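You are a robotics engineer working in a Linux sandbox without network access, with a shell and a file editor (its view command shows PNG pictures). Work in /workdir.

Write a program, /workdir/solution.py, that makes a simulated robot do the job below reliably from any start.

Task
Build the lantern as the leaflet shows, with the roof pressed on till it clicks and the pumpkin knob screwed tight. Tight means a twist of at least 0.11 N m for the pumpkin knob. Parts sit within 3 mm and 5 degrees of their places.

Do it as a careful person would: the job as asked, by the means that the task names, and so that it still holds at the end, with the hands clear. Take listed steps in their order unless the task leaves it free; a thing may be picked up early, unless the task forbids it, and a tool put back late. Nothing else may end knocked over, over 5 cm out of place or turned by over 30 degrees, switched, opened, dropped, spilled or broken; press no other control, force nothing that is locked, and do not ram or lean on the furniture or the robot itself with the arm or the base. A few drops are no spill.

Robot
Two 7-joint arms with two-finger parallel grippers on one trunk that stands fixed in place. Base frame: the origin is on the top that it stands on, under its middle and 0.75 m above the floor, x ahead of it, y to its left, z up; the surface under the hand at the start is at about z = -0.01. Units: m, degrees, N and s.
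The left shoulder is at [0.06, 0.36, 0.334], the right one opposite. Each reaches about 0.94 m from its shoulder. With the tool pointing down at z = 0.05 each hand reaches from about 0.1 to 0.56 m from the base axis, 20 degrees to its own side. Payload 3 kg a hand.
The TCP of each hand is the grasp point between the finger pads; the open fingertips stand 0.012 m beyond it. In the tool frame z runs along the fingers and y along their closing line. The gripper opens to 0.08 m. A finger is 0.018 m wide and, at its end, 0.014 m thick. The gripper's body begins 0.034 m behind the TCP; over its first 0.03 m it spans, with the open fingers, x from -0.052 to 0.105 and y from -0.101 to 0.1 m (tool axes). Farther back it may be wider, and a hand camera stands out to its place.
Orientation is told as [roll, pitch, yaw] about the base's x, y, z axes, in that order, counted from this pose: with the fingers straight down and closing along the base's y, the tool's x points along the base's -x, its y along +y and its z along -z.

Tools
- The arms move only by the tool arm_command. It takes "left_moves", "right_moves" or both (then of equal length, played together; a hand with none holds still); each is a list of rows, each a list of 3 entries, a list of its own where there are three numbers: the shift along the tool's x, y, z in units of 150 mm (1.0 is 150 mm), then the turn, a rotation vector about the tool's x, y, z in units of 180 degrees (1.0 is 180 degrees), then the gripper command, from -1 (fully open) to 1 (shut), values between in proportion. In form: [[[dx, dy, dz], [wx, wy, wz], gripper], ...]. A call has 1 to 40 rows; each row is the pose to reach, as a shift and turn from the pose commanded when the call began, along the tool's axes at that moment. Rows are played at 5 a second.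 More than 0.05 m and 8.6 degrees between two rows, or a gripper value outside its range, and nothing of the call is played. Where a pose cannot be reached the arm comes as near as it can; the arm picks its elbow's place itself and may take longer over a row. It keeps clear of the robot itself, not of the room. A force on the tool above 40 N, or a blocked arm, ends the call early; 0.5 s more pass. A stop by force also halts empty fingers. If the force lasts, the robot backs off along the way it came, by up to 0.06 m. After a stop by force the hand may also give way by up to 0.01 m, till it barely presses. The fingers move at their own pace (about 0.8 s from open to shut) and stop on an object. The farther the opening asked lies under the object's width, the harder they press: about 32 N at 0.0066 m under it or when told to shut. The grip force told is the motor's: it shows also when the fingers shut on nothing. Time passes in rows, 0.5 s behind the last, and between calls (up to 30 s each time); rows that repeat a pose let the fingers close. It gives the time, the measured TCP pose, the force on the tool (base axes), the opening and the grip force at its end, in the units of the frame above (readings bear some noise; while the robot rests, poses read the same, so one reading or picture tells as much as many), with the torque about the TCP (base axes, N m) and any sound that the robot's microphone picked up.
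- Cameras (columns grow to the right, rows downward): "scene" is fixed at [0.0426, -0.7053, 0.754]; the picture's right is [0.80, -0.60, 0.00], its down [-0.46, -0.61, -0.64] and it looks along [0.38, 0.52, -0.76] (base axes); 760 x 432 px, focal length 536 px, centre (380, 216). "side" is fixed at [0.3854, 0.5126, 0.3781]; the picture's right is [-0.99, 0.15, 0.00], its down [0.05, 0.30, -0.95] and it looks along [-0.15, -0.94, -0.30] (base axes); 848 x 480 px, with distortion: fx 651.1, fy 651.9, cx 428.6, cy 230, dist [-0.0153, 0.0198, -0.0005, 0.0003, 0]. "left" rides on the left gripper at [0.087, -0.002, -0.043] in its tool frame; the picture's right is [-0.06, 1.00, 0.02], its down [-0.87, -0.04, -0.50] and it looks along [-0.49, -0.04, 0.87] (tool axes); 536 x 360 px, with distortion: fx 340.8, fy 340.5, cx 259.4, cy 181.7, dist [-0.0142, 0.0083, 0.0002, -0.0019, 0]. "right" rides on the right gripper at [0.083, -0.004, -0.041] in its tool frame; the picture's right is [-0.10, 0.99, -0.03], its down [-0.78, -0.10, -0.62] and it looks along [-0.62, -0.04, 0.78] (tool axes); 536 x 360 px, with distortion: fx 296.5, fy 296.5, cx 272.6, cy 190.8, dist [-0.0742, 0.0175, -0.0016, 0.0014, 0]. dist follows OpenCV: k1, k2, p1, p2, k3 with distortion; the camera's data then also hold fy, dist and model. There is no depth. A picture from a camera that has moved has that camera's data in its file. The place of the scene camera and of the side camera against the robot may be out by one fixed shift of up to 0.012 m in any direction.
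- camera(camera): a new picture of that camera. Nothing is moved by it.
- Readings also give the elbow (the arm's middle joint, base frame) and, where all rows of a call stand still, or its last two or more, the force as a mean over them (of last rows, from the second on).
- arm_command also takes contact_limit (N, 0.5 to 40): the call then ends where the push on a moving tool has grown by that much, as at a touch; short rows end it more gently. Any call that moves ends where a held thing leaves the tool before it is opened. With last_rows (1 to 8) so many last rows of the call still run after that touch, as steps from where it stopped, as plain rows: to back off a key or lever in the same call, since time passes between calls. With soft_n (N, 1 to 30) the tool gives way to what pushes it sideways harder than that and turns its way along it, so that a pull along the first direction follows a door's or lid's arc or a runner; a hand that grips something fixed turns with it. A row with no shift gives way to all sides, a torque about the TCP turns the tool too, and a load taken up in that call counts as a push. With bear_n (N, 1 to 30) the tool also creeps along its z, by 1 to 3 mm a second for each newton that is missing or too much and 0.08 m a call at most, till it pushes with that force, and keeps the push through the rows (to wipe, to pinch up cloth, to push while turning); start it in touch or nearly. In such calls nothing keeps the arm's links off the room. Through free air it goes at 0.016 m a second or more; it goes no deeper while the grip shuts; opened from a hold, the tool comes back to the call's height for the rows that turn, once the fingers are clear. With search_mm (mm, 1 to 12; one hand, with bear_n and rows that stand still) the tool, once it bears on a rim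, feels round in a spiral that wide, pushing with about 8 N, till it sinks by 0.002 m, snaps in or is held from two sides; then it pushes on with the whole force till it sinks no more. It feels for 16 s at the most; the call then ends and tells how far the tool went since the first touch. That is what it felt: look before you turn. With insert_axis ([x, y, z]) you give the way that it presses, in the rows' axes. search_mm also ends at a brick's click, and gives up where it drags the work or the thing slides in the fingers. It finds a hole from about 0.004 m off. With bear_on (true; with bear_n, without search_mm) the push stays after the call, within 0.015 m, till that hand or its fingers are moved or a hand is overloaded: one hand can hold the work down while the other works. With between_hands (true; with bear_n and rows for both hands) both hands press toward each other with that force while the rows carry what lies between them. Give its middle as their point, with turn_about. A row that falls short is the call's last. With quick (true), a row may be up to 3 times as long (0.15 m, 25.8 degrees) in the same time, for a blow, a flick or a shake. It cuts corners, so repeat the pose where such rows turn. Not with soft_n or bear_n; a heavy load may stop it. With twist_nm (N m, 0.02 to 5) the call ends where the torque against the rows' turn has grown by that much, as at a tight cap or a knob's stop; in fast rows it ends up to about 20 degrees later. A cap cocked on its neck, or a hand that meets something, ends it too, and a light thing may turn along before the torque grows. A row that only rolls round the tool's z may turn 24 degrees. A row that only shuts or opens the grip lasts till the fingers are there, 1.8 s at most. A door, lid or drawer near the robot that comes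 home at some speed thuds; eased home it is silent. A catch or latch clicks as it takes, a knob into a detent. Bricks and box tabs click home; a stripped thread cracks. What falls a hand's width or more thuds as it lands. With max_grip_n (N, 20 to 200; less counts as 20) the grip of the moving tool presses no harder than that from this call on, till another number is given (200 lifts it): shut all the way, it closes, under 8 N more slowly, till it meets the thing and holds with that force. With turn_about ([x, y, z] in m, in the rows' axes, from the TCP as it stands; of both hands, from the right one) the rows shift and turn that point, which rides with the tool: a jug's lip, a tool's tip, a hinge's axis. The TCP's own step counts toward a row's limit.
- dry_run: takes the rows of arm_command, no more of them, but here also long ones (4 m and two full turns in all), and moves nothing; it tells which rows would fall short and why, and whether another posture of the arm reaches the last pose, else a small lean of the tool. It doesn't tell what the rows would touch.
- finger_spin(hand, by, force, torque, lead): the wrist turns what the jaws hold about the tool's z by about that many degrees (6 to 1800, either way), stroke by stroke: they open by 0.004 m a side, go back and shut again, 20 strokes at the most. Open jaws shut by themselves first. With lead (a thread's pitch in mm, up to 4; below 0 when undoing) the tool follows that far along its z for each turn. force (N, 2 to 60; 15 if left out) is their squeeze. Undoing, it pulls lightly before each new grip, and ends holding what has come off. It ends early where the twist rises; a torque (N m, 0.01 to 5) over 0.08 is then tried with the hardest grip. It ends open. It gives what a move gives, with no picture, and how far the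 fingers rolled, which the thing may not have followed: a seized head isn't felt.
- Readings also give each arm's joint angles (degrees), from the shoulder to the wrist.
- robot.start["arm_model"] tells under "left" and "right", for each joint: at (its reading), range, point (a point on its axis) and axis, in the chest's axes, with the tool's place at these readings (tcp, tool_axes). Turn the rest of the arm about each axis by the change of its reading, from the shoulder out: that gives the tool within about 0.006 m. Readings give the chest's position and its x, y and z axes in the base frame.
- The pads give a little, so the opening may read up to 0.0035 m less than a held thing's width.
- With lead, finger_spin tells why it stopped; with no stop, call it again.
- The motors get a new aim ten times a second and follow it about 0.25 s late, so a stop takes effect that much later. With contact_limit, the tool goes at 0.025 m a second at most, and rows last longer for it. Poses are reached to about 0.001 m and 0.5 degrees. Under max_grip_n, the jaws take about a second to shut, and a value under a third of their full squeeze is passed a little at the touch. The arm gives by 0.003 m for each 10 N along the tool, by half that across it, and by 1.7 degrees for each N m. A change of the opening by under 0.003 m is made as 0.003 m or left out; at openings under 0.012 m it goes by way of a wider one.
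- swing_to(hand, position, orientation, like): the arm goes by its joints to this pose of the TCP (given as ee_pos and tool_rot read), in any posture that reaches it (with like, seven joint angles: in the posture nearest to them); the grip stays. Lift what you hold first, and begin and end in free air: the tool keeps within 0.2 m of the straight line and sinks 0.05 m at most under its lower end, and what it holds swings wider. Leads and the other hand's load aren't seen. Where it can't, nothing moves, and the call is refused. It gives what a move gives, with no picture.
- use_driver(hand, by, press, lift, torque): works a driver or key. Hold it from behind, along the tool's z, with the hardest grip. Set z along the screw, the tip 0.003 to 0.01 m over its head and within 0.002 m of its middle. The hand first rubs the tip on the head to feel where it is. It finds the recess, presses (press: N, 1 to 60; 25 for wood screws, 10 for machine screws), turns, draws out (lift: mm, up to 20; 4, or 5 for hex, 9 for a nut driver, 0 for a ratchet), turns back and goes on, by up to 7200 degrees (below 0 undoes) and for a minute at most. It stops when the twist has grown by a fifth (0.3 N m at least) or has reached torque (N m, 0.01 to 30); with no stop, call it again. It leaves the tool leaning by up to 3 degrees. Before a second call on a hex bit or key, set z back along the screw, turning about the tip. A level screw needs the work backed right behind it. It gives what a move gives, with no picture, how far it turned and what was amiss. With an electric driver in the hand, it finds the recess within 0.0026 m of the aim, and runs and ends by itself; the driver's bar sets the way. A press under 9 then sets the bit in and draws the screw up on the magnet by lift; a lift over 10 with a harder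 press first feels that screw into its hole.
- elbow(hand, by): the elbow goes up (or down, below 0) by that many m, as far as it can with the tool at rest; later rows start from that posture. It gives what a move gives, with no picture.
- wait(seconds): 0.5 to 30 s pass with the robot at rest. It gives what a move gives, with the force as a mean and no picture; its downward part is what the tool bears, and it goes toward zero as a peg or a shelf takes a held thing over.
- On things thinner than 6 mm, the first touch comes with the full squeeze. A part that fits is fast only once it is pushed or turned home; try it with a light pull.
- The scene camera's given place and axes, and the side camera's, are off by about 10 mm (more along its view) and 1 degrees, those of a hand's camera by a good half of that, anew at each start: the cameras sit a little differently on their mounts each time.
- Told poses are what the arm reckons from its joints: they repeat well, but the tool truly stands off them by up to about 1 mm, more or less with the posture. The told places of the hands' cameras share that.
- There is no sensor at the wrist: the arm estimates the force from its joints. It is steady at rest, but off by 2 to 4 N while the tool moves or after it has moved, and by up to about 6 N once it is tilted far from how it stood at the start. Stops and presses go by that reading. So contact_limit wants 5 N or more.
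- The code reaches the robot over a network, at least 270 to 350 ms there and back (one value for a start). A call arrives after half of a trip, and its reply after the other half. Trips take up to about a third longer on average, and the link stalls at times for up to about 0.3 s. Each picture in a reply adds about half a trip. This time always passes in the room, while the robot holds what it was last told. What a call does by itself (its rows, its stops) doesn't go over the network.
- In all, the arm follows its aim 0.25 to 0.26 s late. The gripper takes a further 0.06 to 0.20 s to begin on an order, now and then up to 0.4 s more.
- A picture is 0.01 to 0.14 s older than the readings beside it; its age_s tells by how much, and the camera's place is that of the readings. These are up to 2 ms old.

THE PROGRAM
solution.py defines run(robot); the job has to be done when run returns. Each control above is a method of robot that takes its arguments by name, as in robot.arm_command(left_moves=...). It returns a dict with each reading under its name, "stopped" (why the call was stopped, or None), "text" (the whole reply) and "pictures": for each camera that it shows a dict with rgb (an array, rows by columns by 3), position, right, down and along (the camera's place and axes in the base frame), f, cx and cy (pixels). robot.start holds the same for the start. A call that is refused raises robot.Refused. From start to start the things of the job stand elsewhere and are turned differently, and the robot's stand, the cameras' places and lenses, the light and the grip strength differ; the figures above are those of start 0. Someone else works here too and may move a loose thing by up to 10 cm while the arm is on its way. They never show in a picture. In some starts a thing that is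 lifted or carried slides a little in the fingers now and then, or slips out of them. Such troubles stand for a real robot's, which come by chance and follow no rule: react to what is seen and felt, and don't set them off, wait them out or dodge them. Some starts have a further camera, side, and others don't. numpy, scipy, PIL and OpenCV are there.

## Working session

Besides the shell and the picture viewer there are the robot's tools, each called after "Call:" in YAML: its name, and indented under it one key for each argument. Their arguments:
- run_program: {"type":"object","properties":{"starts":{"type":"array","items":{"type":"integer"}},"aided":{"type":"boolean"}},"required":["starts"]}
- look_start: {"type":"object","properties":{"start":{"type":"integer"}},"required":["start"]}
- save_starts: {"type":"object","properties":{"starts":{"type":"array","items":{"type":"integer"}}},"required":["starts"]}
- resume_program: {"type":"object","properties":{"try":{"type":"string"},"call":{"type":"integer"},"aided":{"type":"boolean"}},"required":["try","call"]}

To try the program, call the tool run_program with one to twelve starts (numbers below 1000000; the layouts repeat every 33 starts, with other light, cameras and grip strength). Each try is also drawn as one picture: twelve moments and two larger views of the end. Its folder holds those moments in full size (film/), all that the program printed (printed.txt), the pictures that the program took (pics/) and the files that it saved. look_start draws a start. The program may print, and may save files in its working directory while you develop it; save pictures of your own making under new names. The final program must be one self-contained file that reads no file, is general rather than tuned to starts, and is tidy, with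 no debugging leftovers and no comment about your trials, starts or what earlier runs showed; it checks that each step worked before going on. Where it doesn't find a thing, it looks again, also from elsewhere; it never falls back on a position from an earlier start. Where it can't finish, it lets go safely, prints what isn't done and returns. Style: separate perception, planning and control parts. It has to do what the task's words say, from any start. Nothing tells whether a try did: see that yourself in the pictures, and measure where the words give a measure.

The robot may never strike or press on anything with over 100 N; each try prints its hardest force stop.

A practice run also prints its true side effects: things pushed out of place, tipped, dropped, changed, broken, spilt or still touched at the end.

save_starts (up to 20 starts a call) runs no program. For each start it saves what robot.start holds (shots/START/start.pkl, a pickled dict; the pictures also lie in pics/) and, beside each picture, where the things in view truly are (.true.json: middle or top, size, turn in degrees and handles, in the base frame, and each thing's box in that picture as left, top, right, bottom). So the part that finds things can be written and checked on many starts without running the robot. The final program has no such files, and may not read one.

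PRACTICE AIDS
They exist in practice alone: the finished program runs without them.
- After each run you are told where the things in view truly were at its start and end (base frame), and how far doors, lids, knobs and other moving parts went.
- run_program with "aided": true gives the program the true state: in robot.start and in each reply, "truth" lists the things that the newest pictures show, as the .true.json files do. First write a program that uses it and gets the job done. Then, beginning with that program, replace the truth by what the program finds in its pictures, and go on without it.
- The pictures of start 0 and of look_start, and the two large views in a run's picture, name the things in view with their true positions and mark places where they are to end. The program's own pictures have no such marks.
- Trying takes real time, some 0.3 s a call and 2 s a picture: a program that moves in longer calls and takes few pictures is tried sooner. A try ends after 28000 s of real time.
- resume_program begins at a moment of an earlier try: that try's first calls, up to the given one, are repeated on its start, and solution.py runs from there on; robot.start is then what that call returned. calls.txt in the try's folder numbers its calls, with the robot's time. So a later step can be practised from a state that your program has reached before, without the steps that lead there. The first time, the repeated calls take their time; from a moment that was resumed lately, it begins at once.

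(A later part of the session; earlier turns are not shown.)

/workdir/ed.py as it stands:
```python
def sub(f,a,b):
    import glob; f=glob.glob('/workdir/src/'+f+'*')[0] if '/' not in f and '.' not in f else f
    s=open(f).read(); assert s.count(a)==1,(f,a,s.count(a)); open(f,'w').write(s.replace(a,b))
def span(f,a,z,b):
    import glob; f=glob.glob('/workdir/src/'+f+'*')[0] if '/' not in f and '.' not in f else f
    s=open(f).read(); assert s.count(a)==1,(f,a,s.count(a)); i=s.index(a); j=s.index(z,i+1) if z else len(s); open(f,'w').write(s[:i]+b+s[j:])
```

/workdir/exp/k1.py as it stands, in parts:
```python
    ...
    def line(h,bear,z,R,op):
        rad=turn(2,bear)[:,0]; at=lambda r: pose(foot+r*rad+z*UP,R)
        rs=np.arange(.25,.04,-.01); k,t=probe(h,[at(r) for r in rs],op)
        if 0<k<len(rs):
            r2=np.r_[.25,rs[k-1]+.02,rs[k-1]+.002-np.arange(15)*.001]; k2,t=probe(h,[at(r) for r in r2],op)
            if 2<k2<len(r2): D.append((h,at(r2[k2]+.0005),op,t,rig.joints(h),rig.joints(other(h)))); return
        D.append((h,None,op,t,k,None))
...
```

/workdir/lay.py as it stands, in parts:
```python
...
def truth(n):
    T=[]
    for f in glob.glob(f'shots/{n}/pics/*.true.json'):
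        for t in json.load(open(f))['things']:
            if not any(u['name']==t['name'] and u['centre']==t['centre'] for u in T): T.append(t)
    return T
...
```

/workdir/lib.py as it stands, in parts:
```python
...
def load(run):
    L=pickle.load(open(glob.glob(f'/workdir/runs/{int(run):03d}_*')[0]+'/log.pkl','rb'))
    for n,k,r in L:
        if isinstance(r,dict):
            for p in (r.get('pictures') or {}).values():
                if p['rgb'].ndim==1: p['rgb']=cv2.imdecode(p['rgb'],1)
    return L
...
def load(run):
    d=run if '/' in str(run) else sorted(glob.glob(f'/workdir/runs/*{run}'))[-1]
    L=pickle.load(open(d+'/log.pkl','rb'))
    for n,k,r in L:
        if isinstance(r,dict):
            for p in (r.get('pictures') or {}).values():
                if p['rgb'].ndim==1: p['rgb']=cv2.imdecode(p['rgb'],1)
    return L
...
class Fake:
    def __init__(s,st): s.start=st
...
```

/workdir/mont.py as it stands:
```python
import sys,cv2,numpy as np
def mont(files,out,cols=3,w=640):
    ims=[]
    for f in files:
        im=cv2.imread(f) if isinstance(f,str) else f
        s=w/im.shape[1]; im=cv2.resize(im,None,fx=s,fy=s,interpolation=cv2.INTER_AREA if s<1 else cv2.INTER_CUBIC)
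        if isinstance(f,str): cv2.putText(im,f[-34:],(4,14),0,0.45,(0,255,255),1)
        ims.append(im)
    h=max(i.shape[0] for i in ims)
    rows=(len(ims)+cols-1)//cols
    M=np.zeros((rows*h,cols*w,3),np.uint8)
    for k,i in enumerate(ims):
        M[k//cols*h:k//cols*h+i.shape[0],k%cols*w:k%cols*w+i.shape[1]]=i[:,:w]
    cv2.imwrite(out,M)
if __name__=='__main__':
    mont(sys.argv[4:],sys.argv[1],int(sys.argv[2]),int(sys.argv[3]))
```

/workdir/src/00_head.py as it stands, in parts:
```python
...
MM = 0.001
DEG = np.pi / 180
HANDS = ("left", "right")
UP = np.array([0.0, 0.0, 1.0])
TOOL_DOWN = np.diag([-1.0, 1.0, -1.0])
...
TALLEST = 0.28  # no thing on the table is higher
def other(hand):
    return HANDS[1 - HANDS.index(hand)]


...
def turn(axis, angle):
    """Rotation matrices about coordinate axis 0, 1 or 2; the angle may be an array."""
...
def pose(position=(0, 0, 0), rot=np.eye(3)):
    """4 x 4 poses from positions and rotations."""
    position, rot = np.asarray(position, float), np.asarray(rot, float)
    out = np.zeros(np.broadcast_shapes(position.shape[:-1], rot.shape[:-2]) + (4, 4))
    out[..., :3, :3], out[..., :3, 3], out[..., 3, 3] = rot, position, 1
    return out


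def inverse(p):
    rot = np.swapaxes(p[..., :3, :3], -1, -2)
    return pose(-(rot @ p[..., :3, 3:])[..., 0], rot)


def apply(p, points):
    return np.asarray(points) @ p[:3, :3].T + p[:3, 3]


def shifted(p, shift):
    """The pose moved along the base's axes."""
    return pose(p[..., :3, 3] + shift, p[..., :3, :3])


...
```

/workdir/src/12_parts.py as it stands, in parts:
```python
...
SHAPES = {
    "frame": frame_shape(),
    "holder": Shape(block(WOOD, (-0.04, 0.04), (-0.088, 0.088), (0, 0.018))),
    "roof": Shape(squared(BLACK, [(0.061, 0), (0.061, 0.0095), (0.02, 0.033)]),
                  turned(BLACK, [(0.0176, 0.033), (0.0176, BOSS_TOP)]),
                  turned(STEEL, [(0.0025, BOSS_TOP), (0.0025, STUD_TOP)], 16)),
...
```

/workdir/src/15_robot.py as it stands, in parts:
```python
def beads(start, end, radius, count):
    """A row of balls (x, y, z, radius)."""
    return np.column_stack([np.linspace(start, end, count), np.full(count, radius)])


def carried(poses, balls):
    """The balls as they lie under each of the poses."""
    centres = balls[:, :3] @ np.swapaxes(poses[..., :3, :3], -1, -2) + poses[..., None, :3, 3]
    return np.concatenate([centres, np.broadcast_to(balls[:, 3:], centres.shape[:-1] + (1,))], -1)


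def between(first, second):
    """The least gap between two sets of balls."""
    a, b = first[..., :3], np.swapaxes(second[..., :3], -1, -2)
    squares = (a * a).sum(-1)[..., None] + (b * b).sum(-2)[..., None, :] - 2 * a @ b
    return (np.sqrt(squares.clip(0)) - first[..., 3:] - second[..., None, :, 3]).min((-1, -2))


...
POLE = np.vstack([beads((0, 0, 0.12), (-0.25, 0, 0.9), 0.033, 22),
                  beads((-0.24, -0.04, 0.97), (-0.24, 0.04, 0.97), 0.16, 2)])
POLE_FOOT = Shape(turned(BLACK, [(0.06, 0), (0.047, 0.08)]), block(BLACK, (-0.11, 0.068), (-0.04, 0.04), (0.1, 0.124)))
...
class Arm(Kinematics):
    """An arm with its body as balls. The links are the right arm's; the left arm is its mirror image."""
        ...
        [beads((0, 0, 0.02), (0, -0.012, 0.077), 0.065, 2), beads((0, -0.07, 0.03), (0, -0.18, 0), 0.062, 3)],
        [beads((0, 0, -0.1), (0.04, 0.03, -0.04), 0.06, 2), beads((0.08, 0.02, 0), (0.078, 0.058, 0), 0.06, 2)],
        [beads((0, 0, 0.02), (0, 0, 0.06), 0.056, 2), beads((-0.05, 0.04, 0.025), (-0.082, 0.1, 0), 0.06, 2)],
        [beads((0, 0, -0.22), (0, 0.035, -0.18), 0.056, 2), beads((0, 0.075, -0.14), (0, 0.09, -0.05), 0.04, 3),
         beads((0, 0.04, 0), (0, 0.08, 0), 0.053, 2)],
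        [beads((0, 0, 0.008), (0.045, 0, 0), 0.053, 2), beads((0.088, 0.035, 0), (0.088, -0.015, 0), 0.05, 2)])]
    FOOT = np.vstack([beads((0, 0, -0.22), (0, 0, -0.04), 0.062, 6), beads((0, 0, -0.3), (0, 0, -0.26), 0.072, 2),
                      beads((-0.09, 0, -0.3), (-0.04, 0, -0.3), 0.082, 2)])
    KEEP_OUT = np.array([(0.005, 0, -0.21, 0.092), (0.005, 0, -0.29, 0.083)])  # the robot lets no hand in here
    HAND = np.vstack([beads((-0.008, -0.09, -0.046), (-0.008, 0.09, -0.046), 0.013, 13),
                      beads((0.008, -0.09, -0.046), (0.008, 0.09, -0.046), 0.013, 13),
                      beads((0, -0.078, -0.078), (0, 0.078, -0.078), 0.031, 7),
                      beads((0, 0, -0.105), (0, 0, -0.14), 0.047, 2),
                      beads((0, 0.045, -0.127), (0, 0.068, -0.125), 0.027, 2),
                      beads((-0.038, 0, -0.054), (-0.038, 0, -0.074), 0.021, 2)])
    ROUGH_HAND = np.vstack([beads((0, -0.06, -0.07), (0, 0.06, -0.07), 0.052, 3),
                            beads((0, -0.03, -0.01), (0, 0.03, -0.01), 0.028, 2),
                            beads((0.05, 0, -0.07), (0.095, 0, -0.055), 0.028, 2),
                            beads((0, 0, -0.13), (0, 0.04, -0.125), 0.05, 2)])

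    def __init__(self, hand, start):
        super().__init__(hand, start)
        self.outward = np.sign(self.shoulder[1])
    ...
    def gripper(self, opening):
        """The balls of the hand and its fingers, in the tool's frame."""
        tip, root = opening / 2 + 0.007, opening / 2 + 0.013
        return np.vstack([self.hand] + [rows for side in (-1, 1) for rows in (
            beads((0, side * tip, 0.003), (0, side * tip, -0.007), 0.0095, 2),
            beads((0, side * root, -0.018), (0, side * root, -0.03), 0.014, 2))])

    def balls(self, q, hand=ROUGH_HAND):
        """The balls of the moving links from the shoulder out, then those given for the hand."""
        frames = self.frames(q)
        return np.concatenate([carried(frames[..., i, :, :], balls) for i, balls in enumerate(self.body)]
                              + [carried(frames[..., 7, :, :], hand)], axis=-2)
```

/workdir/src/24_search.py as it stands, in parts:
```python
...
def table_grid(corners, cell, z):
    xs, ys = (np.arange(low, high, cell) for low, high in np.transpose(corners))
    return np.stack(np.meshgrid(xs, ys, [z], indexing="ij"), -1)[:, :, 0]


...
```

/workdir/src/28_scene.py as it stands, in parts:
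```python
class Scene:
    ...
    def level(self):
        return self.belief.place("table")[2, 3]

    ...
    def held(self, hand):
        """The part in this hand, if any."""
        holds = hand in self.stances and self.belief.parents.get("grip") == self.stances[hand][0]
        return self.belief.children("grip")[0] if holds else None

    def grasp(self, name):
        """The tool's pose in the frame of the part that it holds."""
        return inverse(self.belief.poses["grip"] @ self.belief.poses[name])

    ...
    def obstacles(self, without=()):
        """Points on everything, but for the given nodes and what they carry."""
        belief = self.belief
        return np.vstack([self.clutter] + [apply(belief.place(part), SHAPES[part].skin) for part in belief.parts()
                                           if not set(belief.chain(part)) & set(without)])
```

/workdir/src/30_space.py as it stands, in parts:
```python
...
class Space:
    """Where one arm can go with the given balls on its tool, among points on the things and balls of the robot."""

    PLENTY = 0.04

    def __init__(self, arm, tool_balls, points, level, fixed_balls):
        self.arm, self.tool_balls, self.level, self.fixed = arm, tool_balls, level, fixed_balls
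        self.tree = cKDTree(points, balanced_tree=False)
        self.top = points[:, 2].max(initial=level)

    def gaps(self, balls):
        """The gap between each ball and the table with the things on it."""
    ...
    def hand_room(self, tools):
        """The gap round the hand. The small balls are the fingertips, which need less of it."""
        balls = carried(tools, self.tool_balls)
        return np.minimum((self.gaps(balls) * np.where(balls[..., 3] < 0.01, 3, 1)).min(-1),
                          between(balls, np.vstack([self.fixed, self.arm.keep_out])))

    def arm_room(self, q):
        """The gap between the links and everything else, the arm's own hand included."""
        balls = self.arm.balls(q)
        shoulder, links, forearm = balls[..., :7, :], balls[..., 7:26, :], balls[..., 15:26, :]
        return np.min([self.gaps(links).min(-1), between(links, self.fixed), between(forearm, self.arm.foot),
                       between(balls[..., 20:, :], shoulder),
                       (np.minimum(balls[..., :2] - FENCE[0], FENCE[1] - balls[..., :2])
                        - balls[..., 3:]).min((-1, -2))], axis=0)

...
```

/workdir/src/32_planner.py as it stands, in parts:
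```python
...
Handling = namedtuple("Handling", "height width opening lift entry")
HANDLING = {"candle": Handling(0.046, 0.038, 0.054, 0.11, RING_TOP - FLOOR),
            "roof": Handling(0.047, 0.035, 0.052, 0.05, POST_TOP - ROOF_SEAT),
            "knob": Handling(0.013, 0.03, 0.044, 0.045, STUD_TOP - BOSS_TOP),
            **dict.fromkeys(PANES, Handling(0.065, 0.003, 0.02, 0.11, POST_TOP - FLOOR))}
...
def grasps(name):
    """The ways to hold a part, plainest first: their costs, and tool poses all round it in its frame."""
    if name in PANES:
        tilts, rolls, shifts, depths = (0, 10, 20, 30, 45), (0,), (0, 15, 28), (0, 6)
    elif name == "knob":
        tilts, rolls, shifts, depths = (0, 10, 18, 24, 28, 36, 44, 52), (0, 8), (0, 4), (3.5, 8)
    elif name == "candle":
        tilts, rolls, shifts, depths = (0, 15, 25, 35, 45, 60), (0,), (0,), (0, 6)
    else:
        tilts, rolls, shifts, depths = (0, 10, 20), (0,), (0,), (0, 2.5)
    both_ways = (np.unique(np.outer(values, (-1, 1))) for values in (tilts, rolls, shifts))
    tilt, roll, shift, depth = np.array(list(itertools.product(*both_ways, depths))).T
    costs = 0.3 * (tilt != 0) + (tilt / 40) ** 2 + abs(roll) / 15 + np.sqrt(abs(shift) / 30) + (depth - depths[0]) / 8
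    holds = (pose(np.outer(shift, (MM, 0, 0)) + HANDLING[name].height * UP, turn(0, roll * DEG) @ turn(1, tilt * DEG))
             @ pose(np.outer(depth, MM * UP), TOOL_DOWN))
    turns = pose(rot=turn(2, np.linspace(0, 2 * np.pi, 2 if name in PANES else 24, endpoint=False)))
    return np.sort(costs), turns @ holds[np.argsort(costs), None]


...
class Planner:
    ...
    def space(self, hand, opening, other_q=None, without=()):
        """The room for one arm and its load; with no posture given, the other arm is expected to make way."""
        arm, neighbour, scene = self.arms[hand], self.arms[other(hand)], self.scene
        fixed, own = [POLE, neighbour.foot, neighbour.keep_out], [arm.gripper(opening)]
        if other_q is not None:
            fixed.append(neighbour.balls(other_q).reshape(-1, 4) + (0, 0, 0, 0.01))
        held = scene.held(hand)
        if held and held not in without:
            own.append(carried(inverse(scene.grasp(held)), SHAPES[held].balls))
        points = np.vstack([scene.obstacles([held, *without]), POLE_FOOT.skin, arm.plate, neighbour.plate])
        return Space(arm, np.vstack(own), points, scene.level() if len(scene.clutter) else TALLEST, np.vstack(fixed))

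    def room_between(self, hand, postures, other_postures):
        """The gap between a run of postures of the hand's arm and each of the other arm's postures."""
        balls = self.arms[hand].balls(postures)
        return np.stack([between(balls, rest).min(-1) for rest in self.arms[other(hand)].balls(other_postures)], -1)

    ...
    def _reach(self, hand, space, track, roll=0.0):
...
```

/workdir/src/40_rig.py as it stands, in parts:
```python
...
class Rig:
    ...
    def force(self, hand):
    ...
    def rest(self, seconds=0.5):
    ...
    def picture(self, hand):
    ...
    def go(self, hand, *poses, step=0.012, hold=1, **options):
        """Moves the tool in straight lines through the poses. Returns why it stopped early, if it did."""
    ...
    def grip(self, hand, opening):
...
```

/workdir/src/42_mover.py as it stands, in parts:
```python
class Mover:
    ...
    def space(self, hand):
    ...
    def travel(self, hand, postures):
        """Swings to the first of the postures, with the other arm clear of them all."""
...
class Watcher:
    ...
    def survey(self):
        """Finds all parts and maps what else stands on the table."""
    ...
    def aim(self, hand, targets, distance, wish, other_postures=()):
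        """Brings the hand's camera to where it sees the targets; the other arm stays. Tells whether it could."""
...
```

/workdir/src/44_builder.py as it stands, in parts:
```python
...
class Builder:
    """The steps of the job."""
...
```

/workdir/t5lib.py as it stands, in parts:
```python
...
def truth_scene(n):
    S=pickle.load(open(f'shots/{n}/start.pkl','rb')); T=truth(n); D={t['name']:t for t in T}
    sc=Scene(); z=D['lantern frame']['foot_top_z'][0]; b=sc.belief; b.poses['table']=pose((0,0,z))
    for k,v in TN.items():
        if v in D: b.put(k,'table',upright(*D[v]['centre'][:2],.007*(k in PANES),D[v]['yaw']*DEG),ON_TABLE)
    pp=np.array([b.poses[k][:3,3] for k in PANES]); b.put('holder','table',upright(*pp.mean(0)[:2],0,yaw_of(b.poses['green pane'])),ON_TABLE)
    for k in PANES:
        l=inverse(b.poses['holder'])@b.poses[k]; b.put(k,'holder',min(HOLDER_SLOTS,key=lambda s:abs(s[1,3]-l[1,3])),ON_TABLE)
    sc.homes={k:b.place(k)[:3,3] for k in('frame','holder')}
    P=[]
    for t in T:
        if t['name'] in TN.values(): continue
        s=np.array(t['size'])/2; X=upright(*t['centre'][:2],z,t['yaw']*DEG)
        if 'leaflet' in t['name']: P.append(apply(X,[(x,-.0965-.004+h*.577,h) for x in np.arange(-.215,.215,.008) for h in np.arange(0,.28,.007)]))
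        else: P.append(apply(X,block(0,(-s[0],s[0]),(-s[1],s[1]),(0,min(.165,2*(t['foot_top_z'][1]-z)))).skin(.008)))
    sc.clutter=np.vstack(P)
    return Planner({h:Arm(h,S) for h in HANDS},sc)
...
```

```bash
cd /workdir && cat > k2.py <<'E'
from lib import *
import re,collections
D=sum([pickle.load(open(f,'rb')) for f in glob.glob('runs/023*/D.pkl')],[])
print(collections.Counter((d[0],d[1] is not None,re.sub(r'[\d.,]+','',d[3].split(':')[1].split(';')[0])[:60] if ':' in d[3] else d[3][:60]) for d in D))
G=[d for d in D if d[1] is not None and 'body' in d[3]]
rows=[]
for d in G:
    T=d[1]; v=T[:3,3]-(.06,-.36,0); be=np.arctan2(v[1],v[0]); R=turn(2,-be)@T[:3,:3]
    rows.append((d[0]=='right',be/DEG,np.hypot(*v[:2]),v[2],np.arccos(-R[2,2])/DEG,np.arctan2(-R[1,2],-R[0,2])/DEG,R[2,0]>0))
A=np.array(rows); pickle.dump((G,A),open('/tmp/G.pkl','wb'))
im=np.full((800,1600,3),255,np.uint8)
for a in A:
    x=int(a[4]*9+20+800*a[0]); y=int(780-(a[2]-.05)*4500); c=cv2.applyColorMap(np.uint8([[min(255,abs(a[5])*5)]]),cv2.COLORMAP_JET)[0,0].tolist()
    if a[3]<.06: cv2.circle(im,(x,y),int(3+a[3]*80),c,-1 if not a[6] else 1)
for r in np.arange(.06,.22,.02): cv2.putText(im,'%.2f'%r,(0,int(780-(r-.05)*4500)),0,.5,(0,0,0)); cv2.line(im,(0,int(780-(r-.05)*4500)),(1600,int(780-(r-.05)*4500)),(200,200,200))
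for t in range(0,80,10):
    for o in (0,800): cv2.putText(im,str(t),(t*9+20+o,795),0,.5,(0,0,0))
cv2.imwrite('v/a.png',cv2.resize(im,None,fx=.8,fy=.8,interpolation=cv2.INTER_AREA))
E
python3 k2.py
```

```text
Counter({('right', True, " the arm would meet the robot's body"): 343, ('left', True, " the arm would meet the robot's body"): 175, ('left', False, " the arm would meet the robot's body"): 130, ('right', False, " the arm would meet the robot's body"): 82, ('right', True, ' joint   at its end ( is at the shoulder)'): 66, ('right', False, ''): 38, ('left', True, ' joint   at its end ( is at the shoulder)'): 25, ('left', False, ''): 17, ('left', False, ' joint   at its end ( is at the shoulder)'): 17, ('left', True, ' the arm would meet the other arm'): 15, ('left', False, ' joint  at its end ( is at the shoulder)'): 13, ('right', True, ' joint  at its end ( is at the shoulder)'): 13, ('right', False, ' joint   at its end ( is at the shoulder)'): 8, ('left', True, ' joint    at its end ( is at the shoulder)'): 4, ('right', False, ' joint  at its end ( is at the shoulder)'): 4, ('right', False, ' joint    at its end ( is at the shoulder)'): 3, ('right', True, ' joint    at its end ( is at the shoulder)'): 2, ('left', False, ' joint    at its end ( is at the shoulder)'): 2, ('right', True, ' joint     at its end ( is at the shoulder)'): 1, ('left', True, ' joint  at its end ( is at the shoulder)'): 1, ('left', False, " the arm can't take that pose from this posture"): 1})
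```

View /workdir/v/a.png

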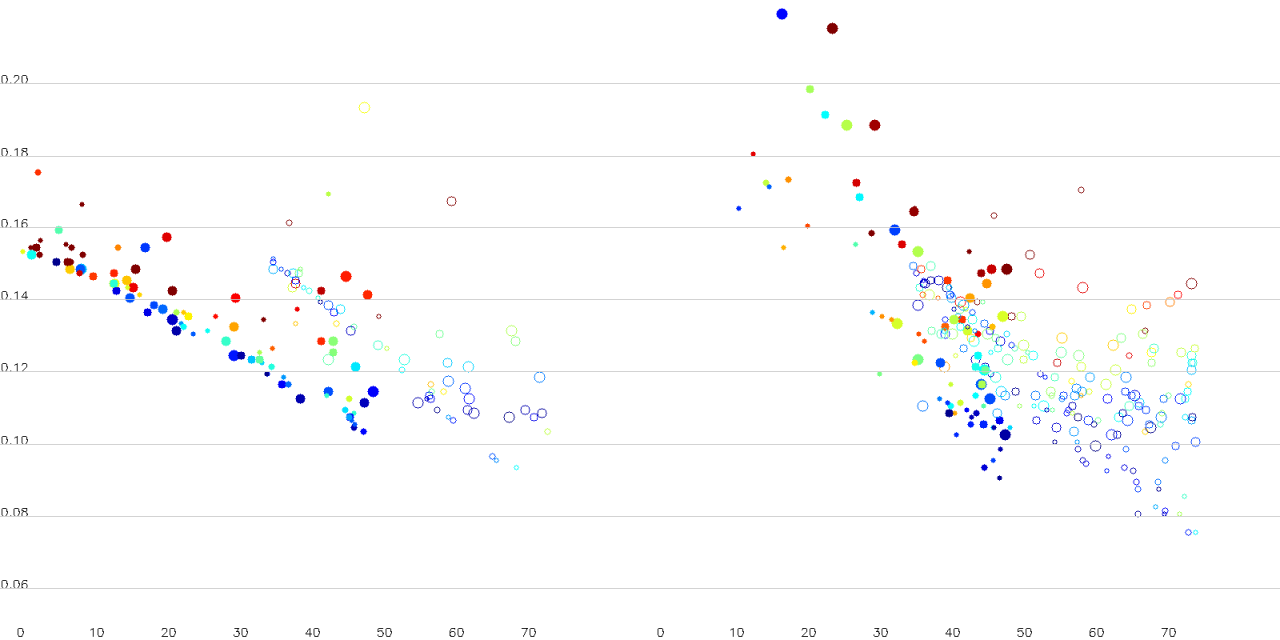

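```bash
cd /workdir && cat > k3.py <<'E'
from lib import *
from scipy.optimize import least_squares
G,A=pickle.load(open('/tmp/G.pkl','rb')); S=pickle.load(open('shots/0/start.pkl','rb')); arms={h:Arm(h,S) for h in HANDS}
B=np.array([carried(d[1],arms[d[0]].gripper(d[2])) for d in G]); B[...,:2]-=(.06,-.36)
for h,m in (('left',A[:,0]==0),('right',(A[:,0]==1)&((A[:,4]>42)|(A[:,6]==1)))):
    b=B[m]
    for x0 in ([0,.12,.1,0,.04,.09],[0,.12,.1,0,.04,.09,0,.2,.08]):
        def f(x):
            k=np.insert(np.reshape(x,(-1,3)),1,0,axis=1); return between(b,k)
        r=least_squares(f,x0,loss='cauchy',f_scale=.002); e=f(r.x)/MM
        print(h,m.sum(),r.x.round(4),np.percentile(e,[5,25,50,75,90,95]).round(1))
    k=np.insert(np.reshape(r.x,(-1,3)),1,0,axis=1); g=np.linalg.norm(b[:,:,None,:3]-k[:,:3],axis=-1)-b[:,:,None,3]-k[:,3]
    i,j=np.unravel_index(g.reshape(len(g),-1).argmin(1),g.shape[1:])
    for key in sorted(set(zip(i,j))):
        s=(i==key[0])&(j==key[1]); print('  ',key[0],key[1],arms[h].gripper(.05)[key[0]].round(3),s.sum(),np.percentile(e[s],[10,50,90]).round(1))
E
python3 k3.py
```

```text
left 175 [-0.0235  0.1049  0.108   0.0012  0.0598  0.1014] [-10.5  -2.6   0.1   2.7   7.   12.3]
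left 175 [0.0008 0.0882 0.0994 0.0019 0.0546 0.101  0.0083 0.1792 0.0598] [-9.6 -2.9  0.1  2.7  9.3 13.6]
   0 0 [-0.008 -0.09  -0.046  0.013] 2 [ 1.   5.5 10. ]
   0 1 [-0.008 -0.09  -0.046  0.013] 1 [-3.7 -3.7 -3.7]
   12 0 [-0.008  0.09  -0.046  0.013] 4 [ 0.6  1.  11.6]
   12 1 [-0.008  0.09  -0.046  0.013] 3 [-2.9 -1.5  8.2]
   13 1 [ 0.008 -0.09  -0.046  0.013] 2 [-1.9 -1.  -0.1]
   25 1 [ 0.008  0.09  -0.046  0.013] 1 [-3.5 -3.5 -3.5]
   26 0 [ 0.    -0.078 -0.078  0.031] 6 [-8.2 -5.2 -2.7]
   32 0 [ 0.     0.078 -0.078  0.031] 1 [0.9 0.9 0.9]
   37 0 [-0.038  0.    -0.054  0.021] 38 [-3.7  0.3  3. ]
   37 1 [-0.038  0.    -0.054  0.021] 22 [-3.5 -0.5  1.7]
   43 0 [ 0.095 -0.    -0.057  0.023] 36 [-10.   -4.9   3.3]
   43 2 [ 0.095 -0.    -0.057  0.023] 1 [0. 0. 0.]
   44 0 [ 0.    -0.032  0.003  0.01 ] 7 [ 4.9  9.1 17.1]
   44 1 [ 0.    -0.032  0.003  0.01 ] 20 [-4.2  1.5 10. ]
   48 0 [0.    0.032 0.003 0.01 ] 13 [ 2.5  7.8 15.8]
   48 1 [0.    0.032 0.003 0.01 ] 18 [-3.2  0.9  5.9]
right 279 [0.018  0.1481 0.0671 0.0002 0.0557 0.099 ] [-12.6  -4.5   0.4   7.3  15.7  21.9]
right 279 [ 0.0174  0.1336  0.0681  0.0004  0.0556  0.0989 -0.0299  0.204   0.0318] [-12.6  -4.5   0.4   7.2  15.3  21.5]
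   0 0 [-0.008 -0.09  -0.046  0.013] 1 [23. 23. 23.]
   0 1 [-0.008 -0.09  -0.046  0.013] 2 [3.1 5.9 8.8]
   12 1 [-0.008  0.09  -0.046  0.013] 1 [15.1 15.1 15.1]
   13 1 [ 0.008 -0.09  -0.046  0.013] 3 [11.1 13.4 17.4]
   25 1 [ 0.008  0.09  -0.046  0.013] 3 [ 0.9  3.6 14.8]
   37 1 [-0.038  0.    -0.054  0.021] 10 [-11.2  -1.    0. ]
   43 0 [ 0.092 -0.002 -0.052  0.023] 55 [-5.8 -0.   8.3]
   43 1 [ 0.092 -0.002 -0.052  0.023] 39 [-12.   -4.9   3.3]
   44 0 [ 0.    -0.032  0.003  0.01 ] 9 [13.3 16.4 29.3]
   44 1 [ 0.    -0.032  0.003  0.01 ] 77 [-10.7  -0.4  15. ]
   48 0 [0.    0.032 0.003 0.01 ] 7 [18.2 23.9 30.1]
   48 1 [0.    0.032 0.003 0.01 ] 72 [-7.8  2.9 14.6]
```

```bash
cd /workdir && cat > k3.py <<'E'
from lib import *
from scipy.optimize import least_squares
G,A=pickle.load(open('/tmp/G.pkl','rb')); S=pickle.load(open('shots/0/start.pkl','rb')); arms={h:Arm(h,S) for h in HANDS}
T=np.array([d[1] for d in G]); T[:,:2,3]-=(.06,-.36); op=np.array([d[2] for d in G]); rng=np.random.default_rng(0)
h=sys.argv[1]; m=A[:,0]==0 if h=='left' else (A[:,0]==1)&(A[:,2]<.17)
def hand(x): return np.array([(x[0],0,x[1],x[2]),(x[3],0,x[4],x[5]),(0,x[6],x[7],x[8]),(0,-x[6],x[7],x[8]),(0,x[9],x[10],x[11]),(0,-x[9],x[10],x[11]),(0,0,x[12],x[13])])
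x0=np.r_[-.03,-.06,.025, .09,-.055,.025, .075,-.065,.03, .047,0,.012, -.2,.05]
f0=np.array([(0,0,.05,.09),(0,0,.11,.09),(0,0,.2,.08),(-.05,0,.05,.09)])
best=[]
for it in range(12):
    p0=np.r_[x0,f0.ravel()]
    def f(x): return np.r_[between(carried(T[m],hand(x)),x[14:].reshape(-1,4)),(x-p0)*.03]
    r=least_squares(f,p0+rng.normal(0,.006,len(p0))*(it>0),loss='cauchy',f_scale=.003,max_nfev=60); r=least_squares(f,r.x,loss='cauchy',f_scale=.001,max_nfev=60); best.append((r.cost,r.x))
best.sort(key=lambda b:b[0])
for c,x in best[:2]:
    e=f(x)[:m.sum()]/MM; print(c,np.percentile(e,[5,25,50,75,90,95]).round(1),[np.median(e[op[m]==o]) for o in(.04,.054)]); print(hand(x).round(3).tolist()); print(x[14:].reshape(-1,4).round(3).tolist())
    b=carried(T[m],hand(x)); k=x[14:].reshape(-1,4); g=np.linalg.norm(b[:,:,None,:3]-k[:,:3],axis=-1)-b[:,:,None,3]-k[:,3]
    i,j=np.unravel_index(g.reshape(len(g),-1).argmin(1),g.shape[1:])
    print([(int(a),int(c),int(((i==a)&(j==c)).sum())) for a,c in sorted(set(zip(i,j)))])
E
python3 k3.py left > /tmp/a & python3 k3.py right; wait; cat /tmp/a
```

```text
0.00022993136955658648 [-6.7 -1.   0.   1.3  3.1  5.7] [np.float64(-0.054907872169635), np.float64(0.10081559400861723)]
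[[-0.0, 0.0, -0.122, 0.077], [0.078, 0.0, -0.072, 0.014], [0.0, 0.08, -0.046, 0.008], [0.0, -0.08, -0.046, 0.008], [0.0, 0.046, -0.001, 0.001], [0.0, -0.046, -0.001, 0.001], [0.0, 0.0, -0.196, 0.052]]
[[0.005, 0.006, 0.068, 0.111], [0.005, 0.006, 0.126, 0.11], [0.019, -0.055, 0.282, 0.074], [-0.06, -0.057, 0.057, 0.052]]
[(0, 0, 8), (0, 1, 20), (0, 2, 5), (1, 1, 86), (1, 2, 2), (2, 0, 1), (2, 3, 3), (3, 0, 3), (3, 3, 2), (4, 0, 80), (4, 1, 16), (4, 3, 2), (5, 0, 63), (5, 1, 21), (5, 3, 5)]
0.0002305209876619466 [-6.8 -1.   0.   1.2  3.1  5.7] [np.float64(-0.12489676925746263), np.float64(0.07544309945894251)]
[[0.002, 0.0, -0.124, 0.078], [0.079, 0.0, -0.072, 0.012], [0.0, 0.079, -0.05, 0.008], [0.0, -0.079, -0.05, 0.008], [0.0, 0.046, -0.001, -0.0], [0.0, -0.046, -0.001, -0.0], [0.0, 0.0, -0.196, 0.05]]
[[0.004, 0.007, 0.068, 0.113], [0.005, 0.006, 0.127, 0.112], [0.026, -0.056, 0.275, 0.068], [-0.062, -0.052, 0.057, 0.059]]
[(0, 0, 9), (0, 1, 19), (0, 2, 5), (1, 1, 86), (1, 2, 1), (2, 0, 1), (2, 3, 3), (3, 0, 3), (3, 3, 2), (4, 0, 80), (4, 1, 16), (4, 3, 2), (5, 0, 63), (5, 1, 22), (5, 3, 5)]
0.00010172479383838647 [-4.9 -1.1 -0.   0.8  2.3  3.1] [np.float64(0.17114890215257084), np.float64(-0.24993049135395295)]
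[[-0.029, 0.0, -0.06, 0.027], [0.071, 0.0, -0.078, 0.038], [0.0, 0.088, -0.046, 0.019], [0.0, -0.088, -0.046, 0.019], [0.0, 0.044, -0.005, 0.019], [0.0, -0.044, -0.005, 0.019], [0.0, 0.0, -0.2, 0.05]]
[[0.007, 0.012, 0.073, 0.09], [0.0, 0.0, 0.11, 0.09], [0.008, 0.009, 0.12, 0.092], [-0.05, 0.0, 0.05, 0.09]]
[(0, 0, 44), (0, 2, 20), (1, 0, 1), (1, 2, 34), (2, 0, 5), (2, 2, 2), (3, 0, 7), (3, 2, 1), (4, 0, 25), (4, 2, 9), (5, 0, 24), (5, 2, 3)]
0.00010273914372217468 [-4.8 -1.2 -0.1  0.9  2.2  3.2] [np.float64(0.12924432365864214), np.float64(-0.19314475391603997)]
[[-0.024, 0.0, -0.06, 0.03], [0.072, 0.0, -0.074, 0.032], [0.0, 0.086, -0.045, 0.018], [0.0, -0.086, -0.045, 0.018], [0.0, 0.045, -0.002, 0.016], [0.0, -0.045, -0.002, 0.016], [0.0, 0.0, -0.2, 0.05]]
[[0.008, 0.013, 0.067, 0.09], [0.006, 0.008, 0.112, 0.095], [0.0, 0.0, 0.2, 0.08], [-0.05, 0.0, 0.05, 0.09]]
[(0, 0, 33), (0, 1, 31), (1, 1, 33), (2, 0, 4), (2, 1, 2), (3, 0, 5), (3, 1, 3), (4, 0, 24), (4, 1, 12), (5, 0, 22), (5, 1, 6)]
```

```bash
cd /workdir && python3 - <<'E'
from lay import truth
for t in truth(11): print(t['name'],t['centre'][:2],end='; ')
E
cat > exp/k4.py <<'E'

import pickle,re
DEBUG=lambda *a: None
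def run(robot):
    b=Builder(robot); rig=b.rig
    for hand in HANDS:
        tool = rig.aim[hand]; rig.go(hand, shifted(tool, max(0.42 - tool[2, 3], 0) * UP), step=0.03)
    b.watcher.survey(); lv=b.scene.level(); print('level',lv)
    for h in HANDS:
        rig.grip(h,.044); arm=rig.arms[h]
        for tilt in (0,45,55,65,72):
            P=table_grid([(.05,-.75),(.5,.3)],.03,lv+.045).reshape(-1,1,3); T=pose(P,turn(2,np.arange(12)*30*DEG)@turn(1,tilt*DEG)@TOOL_DOWN).reshape(-1,4,4)
            sp=b.planner.space(h,.044); sp.level=-1; room=sp.hand_room(shifted(T,-.035*UP)); T=T[np.argsort(-room+np.random.rand(len(T))*1e-3)[:150]]
            c,Q=b.planner._reach(h,sp,[shifted(T,.06*UP),T,shifted(T,-.03*UP)]); k=c.argmin()
            if not np.isfinite(c[k]): print('none',h,tilt); continue
            try: b.mover.travel(h,Q[k])
            except Setback as e: print(e); continue
            rig.go(h,T[k]); s=rig.go(h,shifted(T[k],-.04*UP),step=.0012,contact_limit=7,hold=0)
            print(h,tilt,'z %.1f'%((rig.tool(h)[2,3]-lv)/MM),rig.force(h),np.array(rig.reading[h+'_torque'])@rig.tool(h)[:3,:3],bool(s),rig.tool(h)[2,0].round(2))
            if tilt==55:
                o=other(h); y=rig.tool(h)[:3,1]
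                if b.watcher.aim(o,apply(rig.tool(h),[(0,0,-.02),(-.03,0,-.03)]),.3,lambda out:8*(1-abs(out@y))): rig.rest(); cv2.imwrite(h+'.png',rig.picture(o)['rgb'][...,::-1])
            rig.go(h,shifted(T[k],.06*UP))
E
./mk exp/k4.py
```

```text
lantern frame [0.321, -0.126]; battery candle [0.209, -0.137]; orange pane [0.368, 0.053]; green pane [0.409, 0.061]; purple pane [0.273, 0.035]; yellow pane [0.319, 0.043]; lantern roof [0.356, -0.291]; pumpkin knob [0.204, -0.346]; lantern leaflet [0.569, -0.094]; thumb knob [0.389, 0.167]; pane holder [0.343, 0.048]; sweet dish [0.431, 0.259]; green spider leg [0.331, 0.211]; skeleton arm [0.28, -0.527]; skeleton arm [0.236, -0.53]; green spider leg [0.289, 0.208]; 
```

Call:
run_program:
  starts: [6]
  aided: true

```text
start 6: the program ran to its end; ended at 280 s after 126 calls; force stops 0; side effects: none; picture: runs/024_start6/film.png
truly, at the start (base frame, m): lantern frame middle [0.357, -0.325, 0.037], turned -130.0 degrees; battery candle middle [0.176, -0.439, 0.027], turned -105.0 degrees; orange pane middle [0.243, -0.536, 0.036], turned 87.0 degrees; green pane middle [0.339, -0.541, 0.036], turned 87.0 degrees; purple pane middle [0.289, -0.539, 0.036], turned -93.0 degrees; yellow pane middle [0.381, -0.544, 0.036], turned -93.0 degrees; lantern roof middle [0.297, -0.146, 0.022], turned -92.0 degrees; pumpkin knob middle [0.065, -0.478, 0.006], turned 48.0 degrees; skeleton arm middle [0.279, -0.69, 0.087], turned -86.0 degrees; pane holder middle [0.314, -0.54, 0.0], turned -93.0 degrees; thumb knob middle [0.424, -0.017, 0.011], turned 82.0 degrees; skeleton arm middle [0.235, -0.693, 0.087], turned -86.0 degrees; green spider leg middle [0.325, 0.048, 0.024], turned -86.0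 degrees; sweet dish middle [0.424, 0.098, 0.006], turned 94.0 degrees; limb holder middle [0.235, -0.697, 0.026], turned -86.0 degrees; lantern leaflet middle [0.579, -0.281, 0.124], turned -94.0 degrees
truly, at the end (base frame, m): lantern frame middle [0.357, -0.325, 0.037], turned -130.0 degrees; battery candle middle [0.176, -0.439, 0.027], turned -105.0 degrees; orange pane middle [0.243, -0.536, 0.036], turned 87.0 degrees; green pane middle [0.339, -0.541, 0.036], turned 87.0 degrees; purple pane middle [0.289, -0.539, 0.036], turned -93.0 degrees; yellow pane middle [0.381, -0.544, 0.036], turned -93.0 degrees; lantern roof middle [0.297, -0.146, 0.022], turned -92.0 degrees; pumpkin knob middle [0.065, -0.478, 0.006], turned 48.0 degrees; skeleton leg middle [0.157, -0.678, 0.036], turned -86.0 degrees; skull middle [0.018, -0.717, 0.014], turned -96.0 degrees; skeleton leg middle [0.16, -0.726, 0.036], turned -86.0 degrees; skeleton arm middle [0.235, -0.693, 0.087], turned -86.0 degrees; limb holder middle [0.235, -0.697, 0.026], turned -86.0 degrees; skeleton arm middle [0.279, -0.69, 0.087], turned -86.0 degrees; pane holder middle [0.314, -0.54, 0.0], turned -93.0 degrees; vertebra middle [0.021, -0.813, -0.003], turned -60.0 degrees
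level -0.007912864721090672
left 0 z 11.8 [0.  0.4 2.6] [ 0.02137709 -0.02358687 -0.05988889] True 0.01
left 45 z 14.3 [-0.1 -1.8  0.9] [-0.1926323   0.11435036 -0.17809209] True 0.71
left 55 z 16.1 [-1.6  0.3  0.4] [ 0.00913342 -0.06568678 -0.03875343] True 0.82
left 65 z 27.2 [-1.2 -1.3  0.7] [-0.0744584  -0.17133617  0.05291373] True 0.91
left 72 z 34.8 [-1.6 -1.3  0.5] [-0.15637009 -0.02698884 -0.1874033 ] True 0.95
right 0 z 11.8 [1.4 0.  3.9] [ 0.18254128 -0.0559248   0.08031872] True 0.0
right 45 z 14.3 [1.1 1.3 2.7] [ 0.27728913 -0.25828774  0.1637015 ] True 0.71
right 55 z 16.0 [1.4 0.3 2.2] [ 0.07791258 -0.18146431  0.07416424] True 0.82
right 65 z 27.5 [ 1.6 -0.7  2.3] [ 0.03452261 -0.22807362  0.16640497] True 0.91
right 72 z 34.7 [-0.3 -1.5  3.9] [ 0.11726844 -0.07768844 -0.28339481] True 0.95
```

```bash
cd /workdir && python3 -c "
from lib import *
mont([cv2.resize(cv2.imread(f),None,fx=1.5,fy=1.5) for f in sorted(glob.glob('runs/024_start6/[lr]*.png'))],'v/a.png',2,800)"
```

```text
(no output)
```

View /workdir/v/a.png

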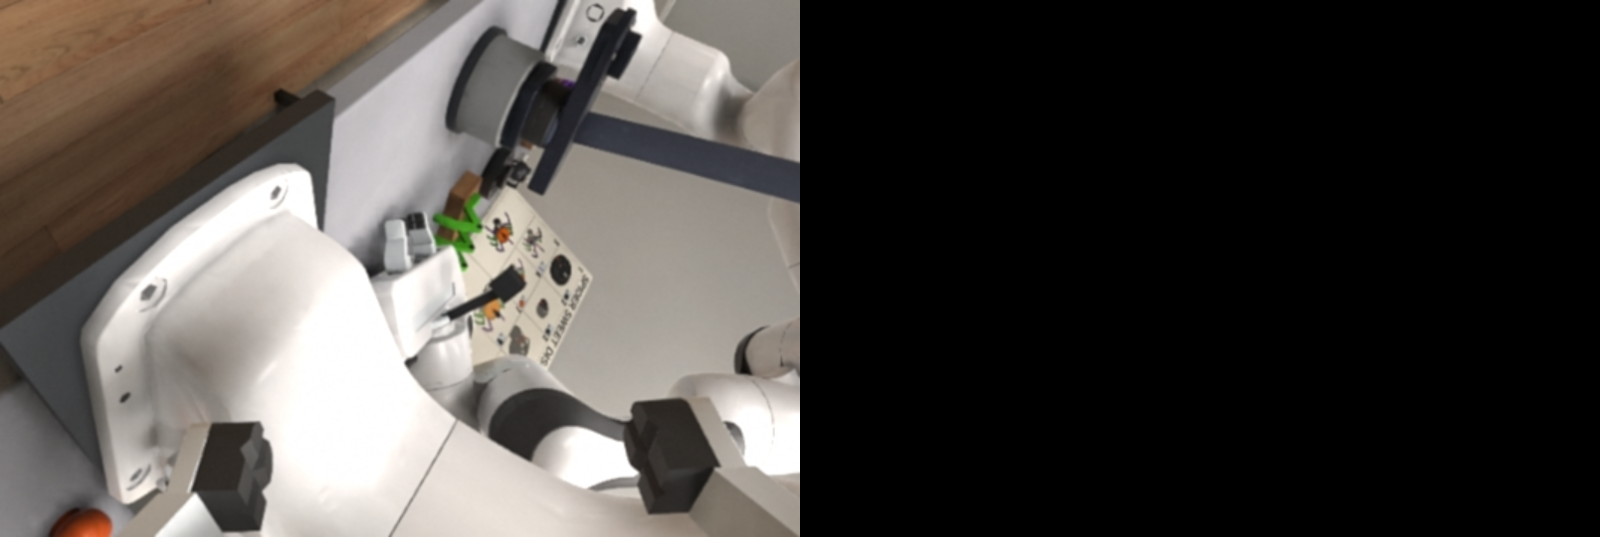

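```bash
cd /workdir && python3 - <<'E'
from lib import *
for h in HANDS:
    B=np.array([Arm(h,pickle.load(open(f'shots/{n}/start.pkl','rb'))).bracket[:3,2:].T.ravel() for n in range(33)]); print(h,B.min(0),B.max(0))
from ed import *
sub('15',"""    KEEP_OUT = np.array([(0.005, 0, -0.21, 0.092), (0.005, 0, -0.29, 0.083)])  # the robot lets no hand in here
""","""    KEEP_OUT = beads((0.005, 0.007, -0.266), (0.005, 0.007, -0.208), 0.092, 2)
""")
sub('15',"""                      beads((-0.038, 0, -0.054), (-0.038, 0, -0.074), 0.021, 2)])""",
"""                      beads((-0.042, -0.012, -0.054), (-0.042, 0.012, -0.054), 0.0125, 2),
                      beads((-0.038, 0, -0.068), (-0.038, 0, -0.074), 0.02, 2)])""")
sub('15',"""    def balls(self, q, hand=ROUGH_HAND):""",'''    @staticmethod
    def guard(opening):
        """The hand as the robot reckons it when it keeps it out of the balls round the arms' feet."""
        tip = opening / 2 + 0.005
        return np.vstack([(0.076, 0, -0.074, 0.034), (-0.027, 0, -0.06, 0.028),
                          beads((0, -0.085, -0.046), (0, 0.085, -0.046), 0.022, 2),
                          beads((0, -tip, -0.003), (0, tip, -0.003), 0.019, 2)])

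    def balls(self, q, hand=ROUGH_HAND):''')
sub('30',"""    def __init__(self, arm, tool_balls, points, level, fixed_balls):
        self.arm, self.tool_balls, self.level, self.fixed = arm, tool_balls, level, fixed_balls
""","""    def __init__(self, arm, opening, load, points, level, fixed, keep_out):
        self.arm, self.level, self.fixed, self.keep_out = arm, level, fixed, keep_out
        self.tool_balls, self.guard = np.vstack([arm.gripper(opening), *load]), arm.guard(opening)
""")
sub('30','''"""Where one arm can go with the given balls on its tool, among points on the things and balls of the robot."""''',
'''"""Where one arm can go with its load, among points on the things and fixed balls of the robot."""''')
sub('30',"""        return np.minimum((self.gaps(balls) * np.where(balls[..., 3] < 0.01, 3, 1)).min(-1),
                          between(balls, np.vstack([self.fixed, self.arm.keep_out])))""",
"""        return np.min([(self.gaps(balls) * np.where(balls[..., 3] < 0.01, 3, 1)).min(-1),
                       between(balls, np.vstack([self.fixed, self.arm.foot])),
                       2 * between(carried(tools, self.guard), self.keep_out)], axis=0)""")
sub('30',"""        return np.min([self.gaps(links).min(-1), between(links, self.fixed), between(forearm, self.arm.foot),
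                       between(balls[..., 20:, :], shoulder),""","""        return np.min([self.gaps(links).min(-1), between(balls[..., :26, :], self.fixed),
                       between(forearm, np.vstack([self.arm.foot, self.keep_out])),
                       between(balls[..., 20:, :], shoulder),""")
span('32',"        fixed, own = [POLE,","    def room_between","""        fixed, held = [POLE, neighbour.foot], scene.held(hand)
        if other_q is not None:
            fixed.append(neighbour.balls(other_q).reshape(-1, 4) + (0, 0, 0, 0.01))
        load = carried(inverse(scene.grasp(held)), SHAPES[held].balls) if held and held not in without else []
        points = np.vstack([scene.obstacles([held, *without]), POLE_FOOT.skin, arm.plate, neighbour.plate])
        return Space(arm, opening, load, points, scene.level() if len(scene.clutter) else TALLEST,
                     np.vstack(fixed), np.vstack([arm.keep_out, neighbour.keep_out]))

""")
sub('32','Handling(0.046, 0.038, 0.054,','Handling(0.046, 0.038, 0.05,')
sub('32','Handling(0.013, 0.03, 0.044,','Handling(0.013, 0.03, 0.042,')
sub('32',"(0, 15, 25, 35, 45, 60), (0,), (0,), (0, 6)","(0, 15, 25, 35, 45, 60), (0,), (0, 4), (0, 7)")
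E
./p5 0 4 6 10 14 16 20 25 28 30 7 12
```

```text
left [-0.6315 -0.0712  0.7748  0.083  -0.006  -0.0483] [-0.4942  0.0646  0.8688  0.0938  0.0051 -0.0411]
right [-0.6296 -0.0647  0.7755  0.0821 -0.0055 -0.0467] [-0.4927  0.064   0.8701  0.0948  0.0066 -0.0396]
0 57s NONE | L1.6 | L2.2 t-10 | L0.7 | L0.7 | L6.1 t-20 | R2.7 t36>>L0.7
4 47s L1.3 t-15 | L2.8 | L2.9 t10 | L1.4 q-51 | L0.7 | R1.4 t10>>L0.9 | R7.2 t43 r8 s-10>>L1.4
6 31s R4.9 t35 q75>>L0.0 | R2.3 t10 | R3.4 t20 q34 | R2.3 t20 q34 | R2.2 t20 q32 | L0.0 | R5.4 t44>>L0.7
10 26s R4.2 t60>>L0.2 q41 | L1.6 | L1.6 | L1.2 s-15 | L0.5 | L0.4 | L1.8 t-10>>L0.7
14 28s L1.0 | L2.1 t-10 | L2.1 | L2.4 t-10 | NONE | L1.0 | L1.6
16 55s L4.2 t-25 | L1.6 | L0.8 | L3.9 t-30 s15 | R5.3 t30 s-18 | L0.8 t-20>>L0.0 | NONE
20 45s L2.5 t15 q43 | L1.6 | L2.2 t-10 | L0.7 | L5.4 t30 s15 | R4.3 t20>>L3.1 q121 | R7.6 t-18 q-129>>L0.7
25 21s L3.0 t-15 | R2.7 t20 | R3.2 t20 | L1.6 | R1.3 t10 | L0.0 | L5.0 t-24 r-8 q-49>>L0.7
28 21s L2.2 t-15 | L1.6 | L1.6 | L0.6 | L0.5 | R1.9 q-42 | R4.9 t44>>L0.7
30 22s L4.2 t-35 | L2.2 t10 | R1.7 | R1.6 t10 s-15 | L1.0 t10 | L0.0 | R1.6
7 46s L2.2 t-15 | L1.6 | L2.0 t-10 | L1.0 | L0.7 | R3.9 t20>>R2.7 | R5.6 t44>>L1.3
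12 25s L0.3 | SHOVE frame by candle [36.  0.] L1.8 t-15; L3.5 t-30 | L2.7 t-20 | L5.5 t-20 s-28 | R2.5 t20 q-51 | L0.0 | R4.7 t44 q43>>L0.7
```

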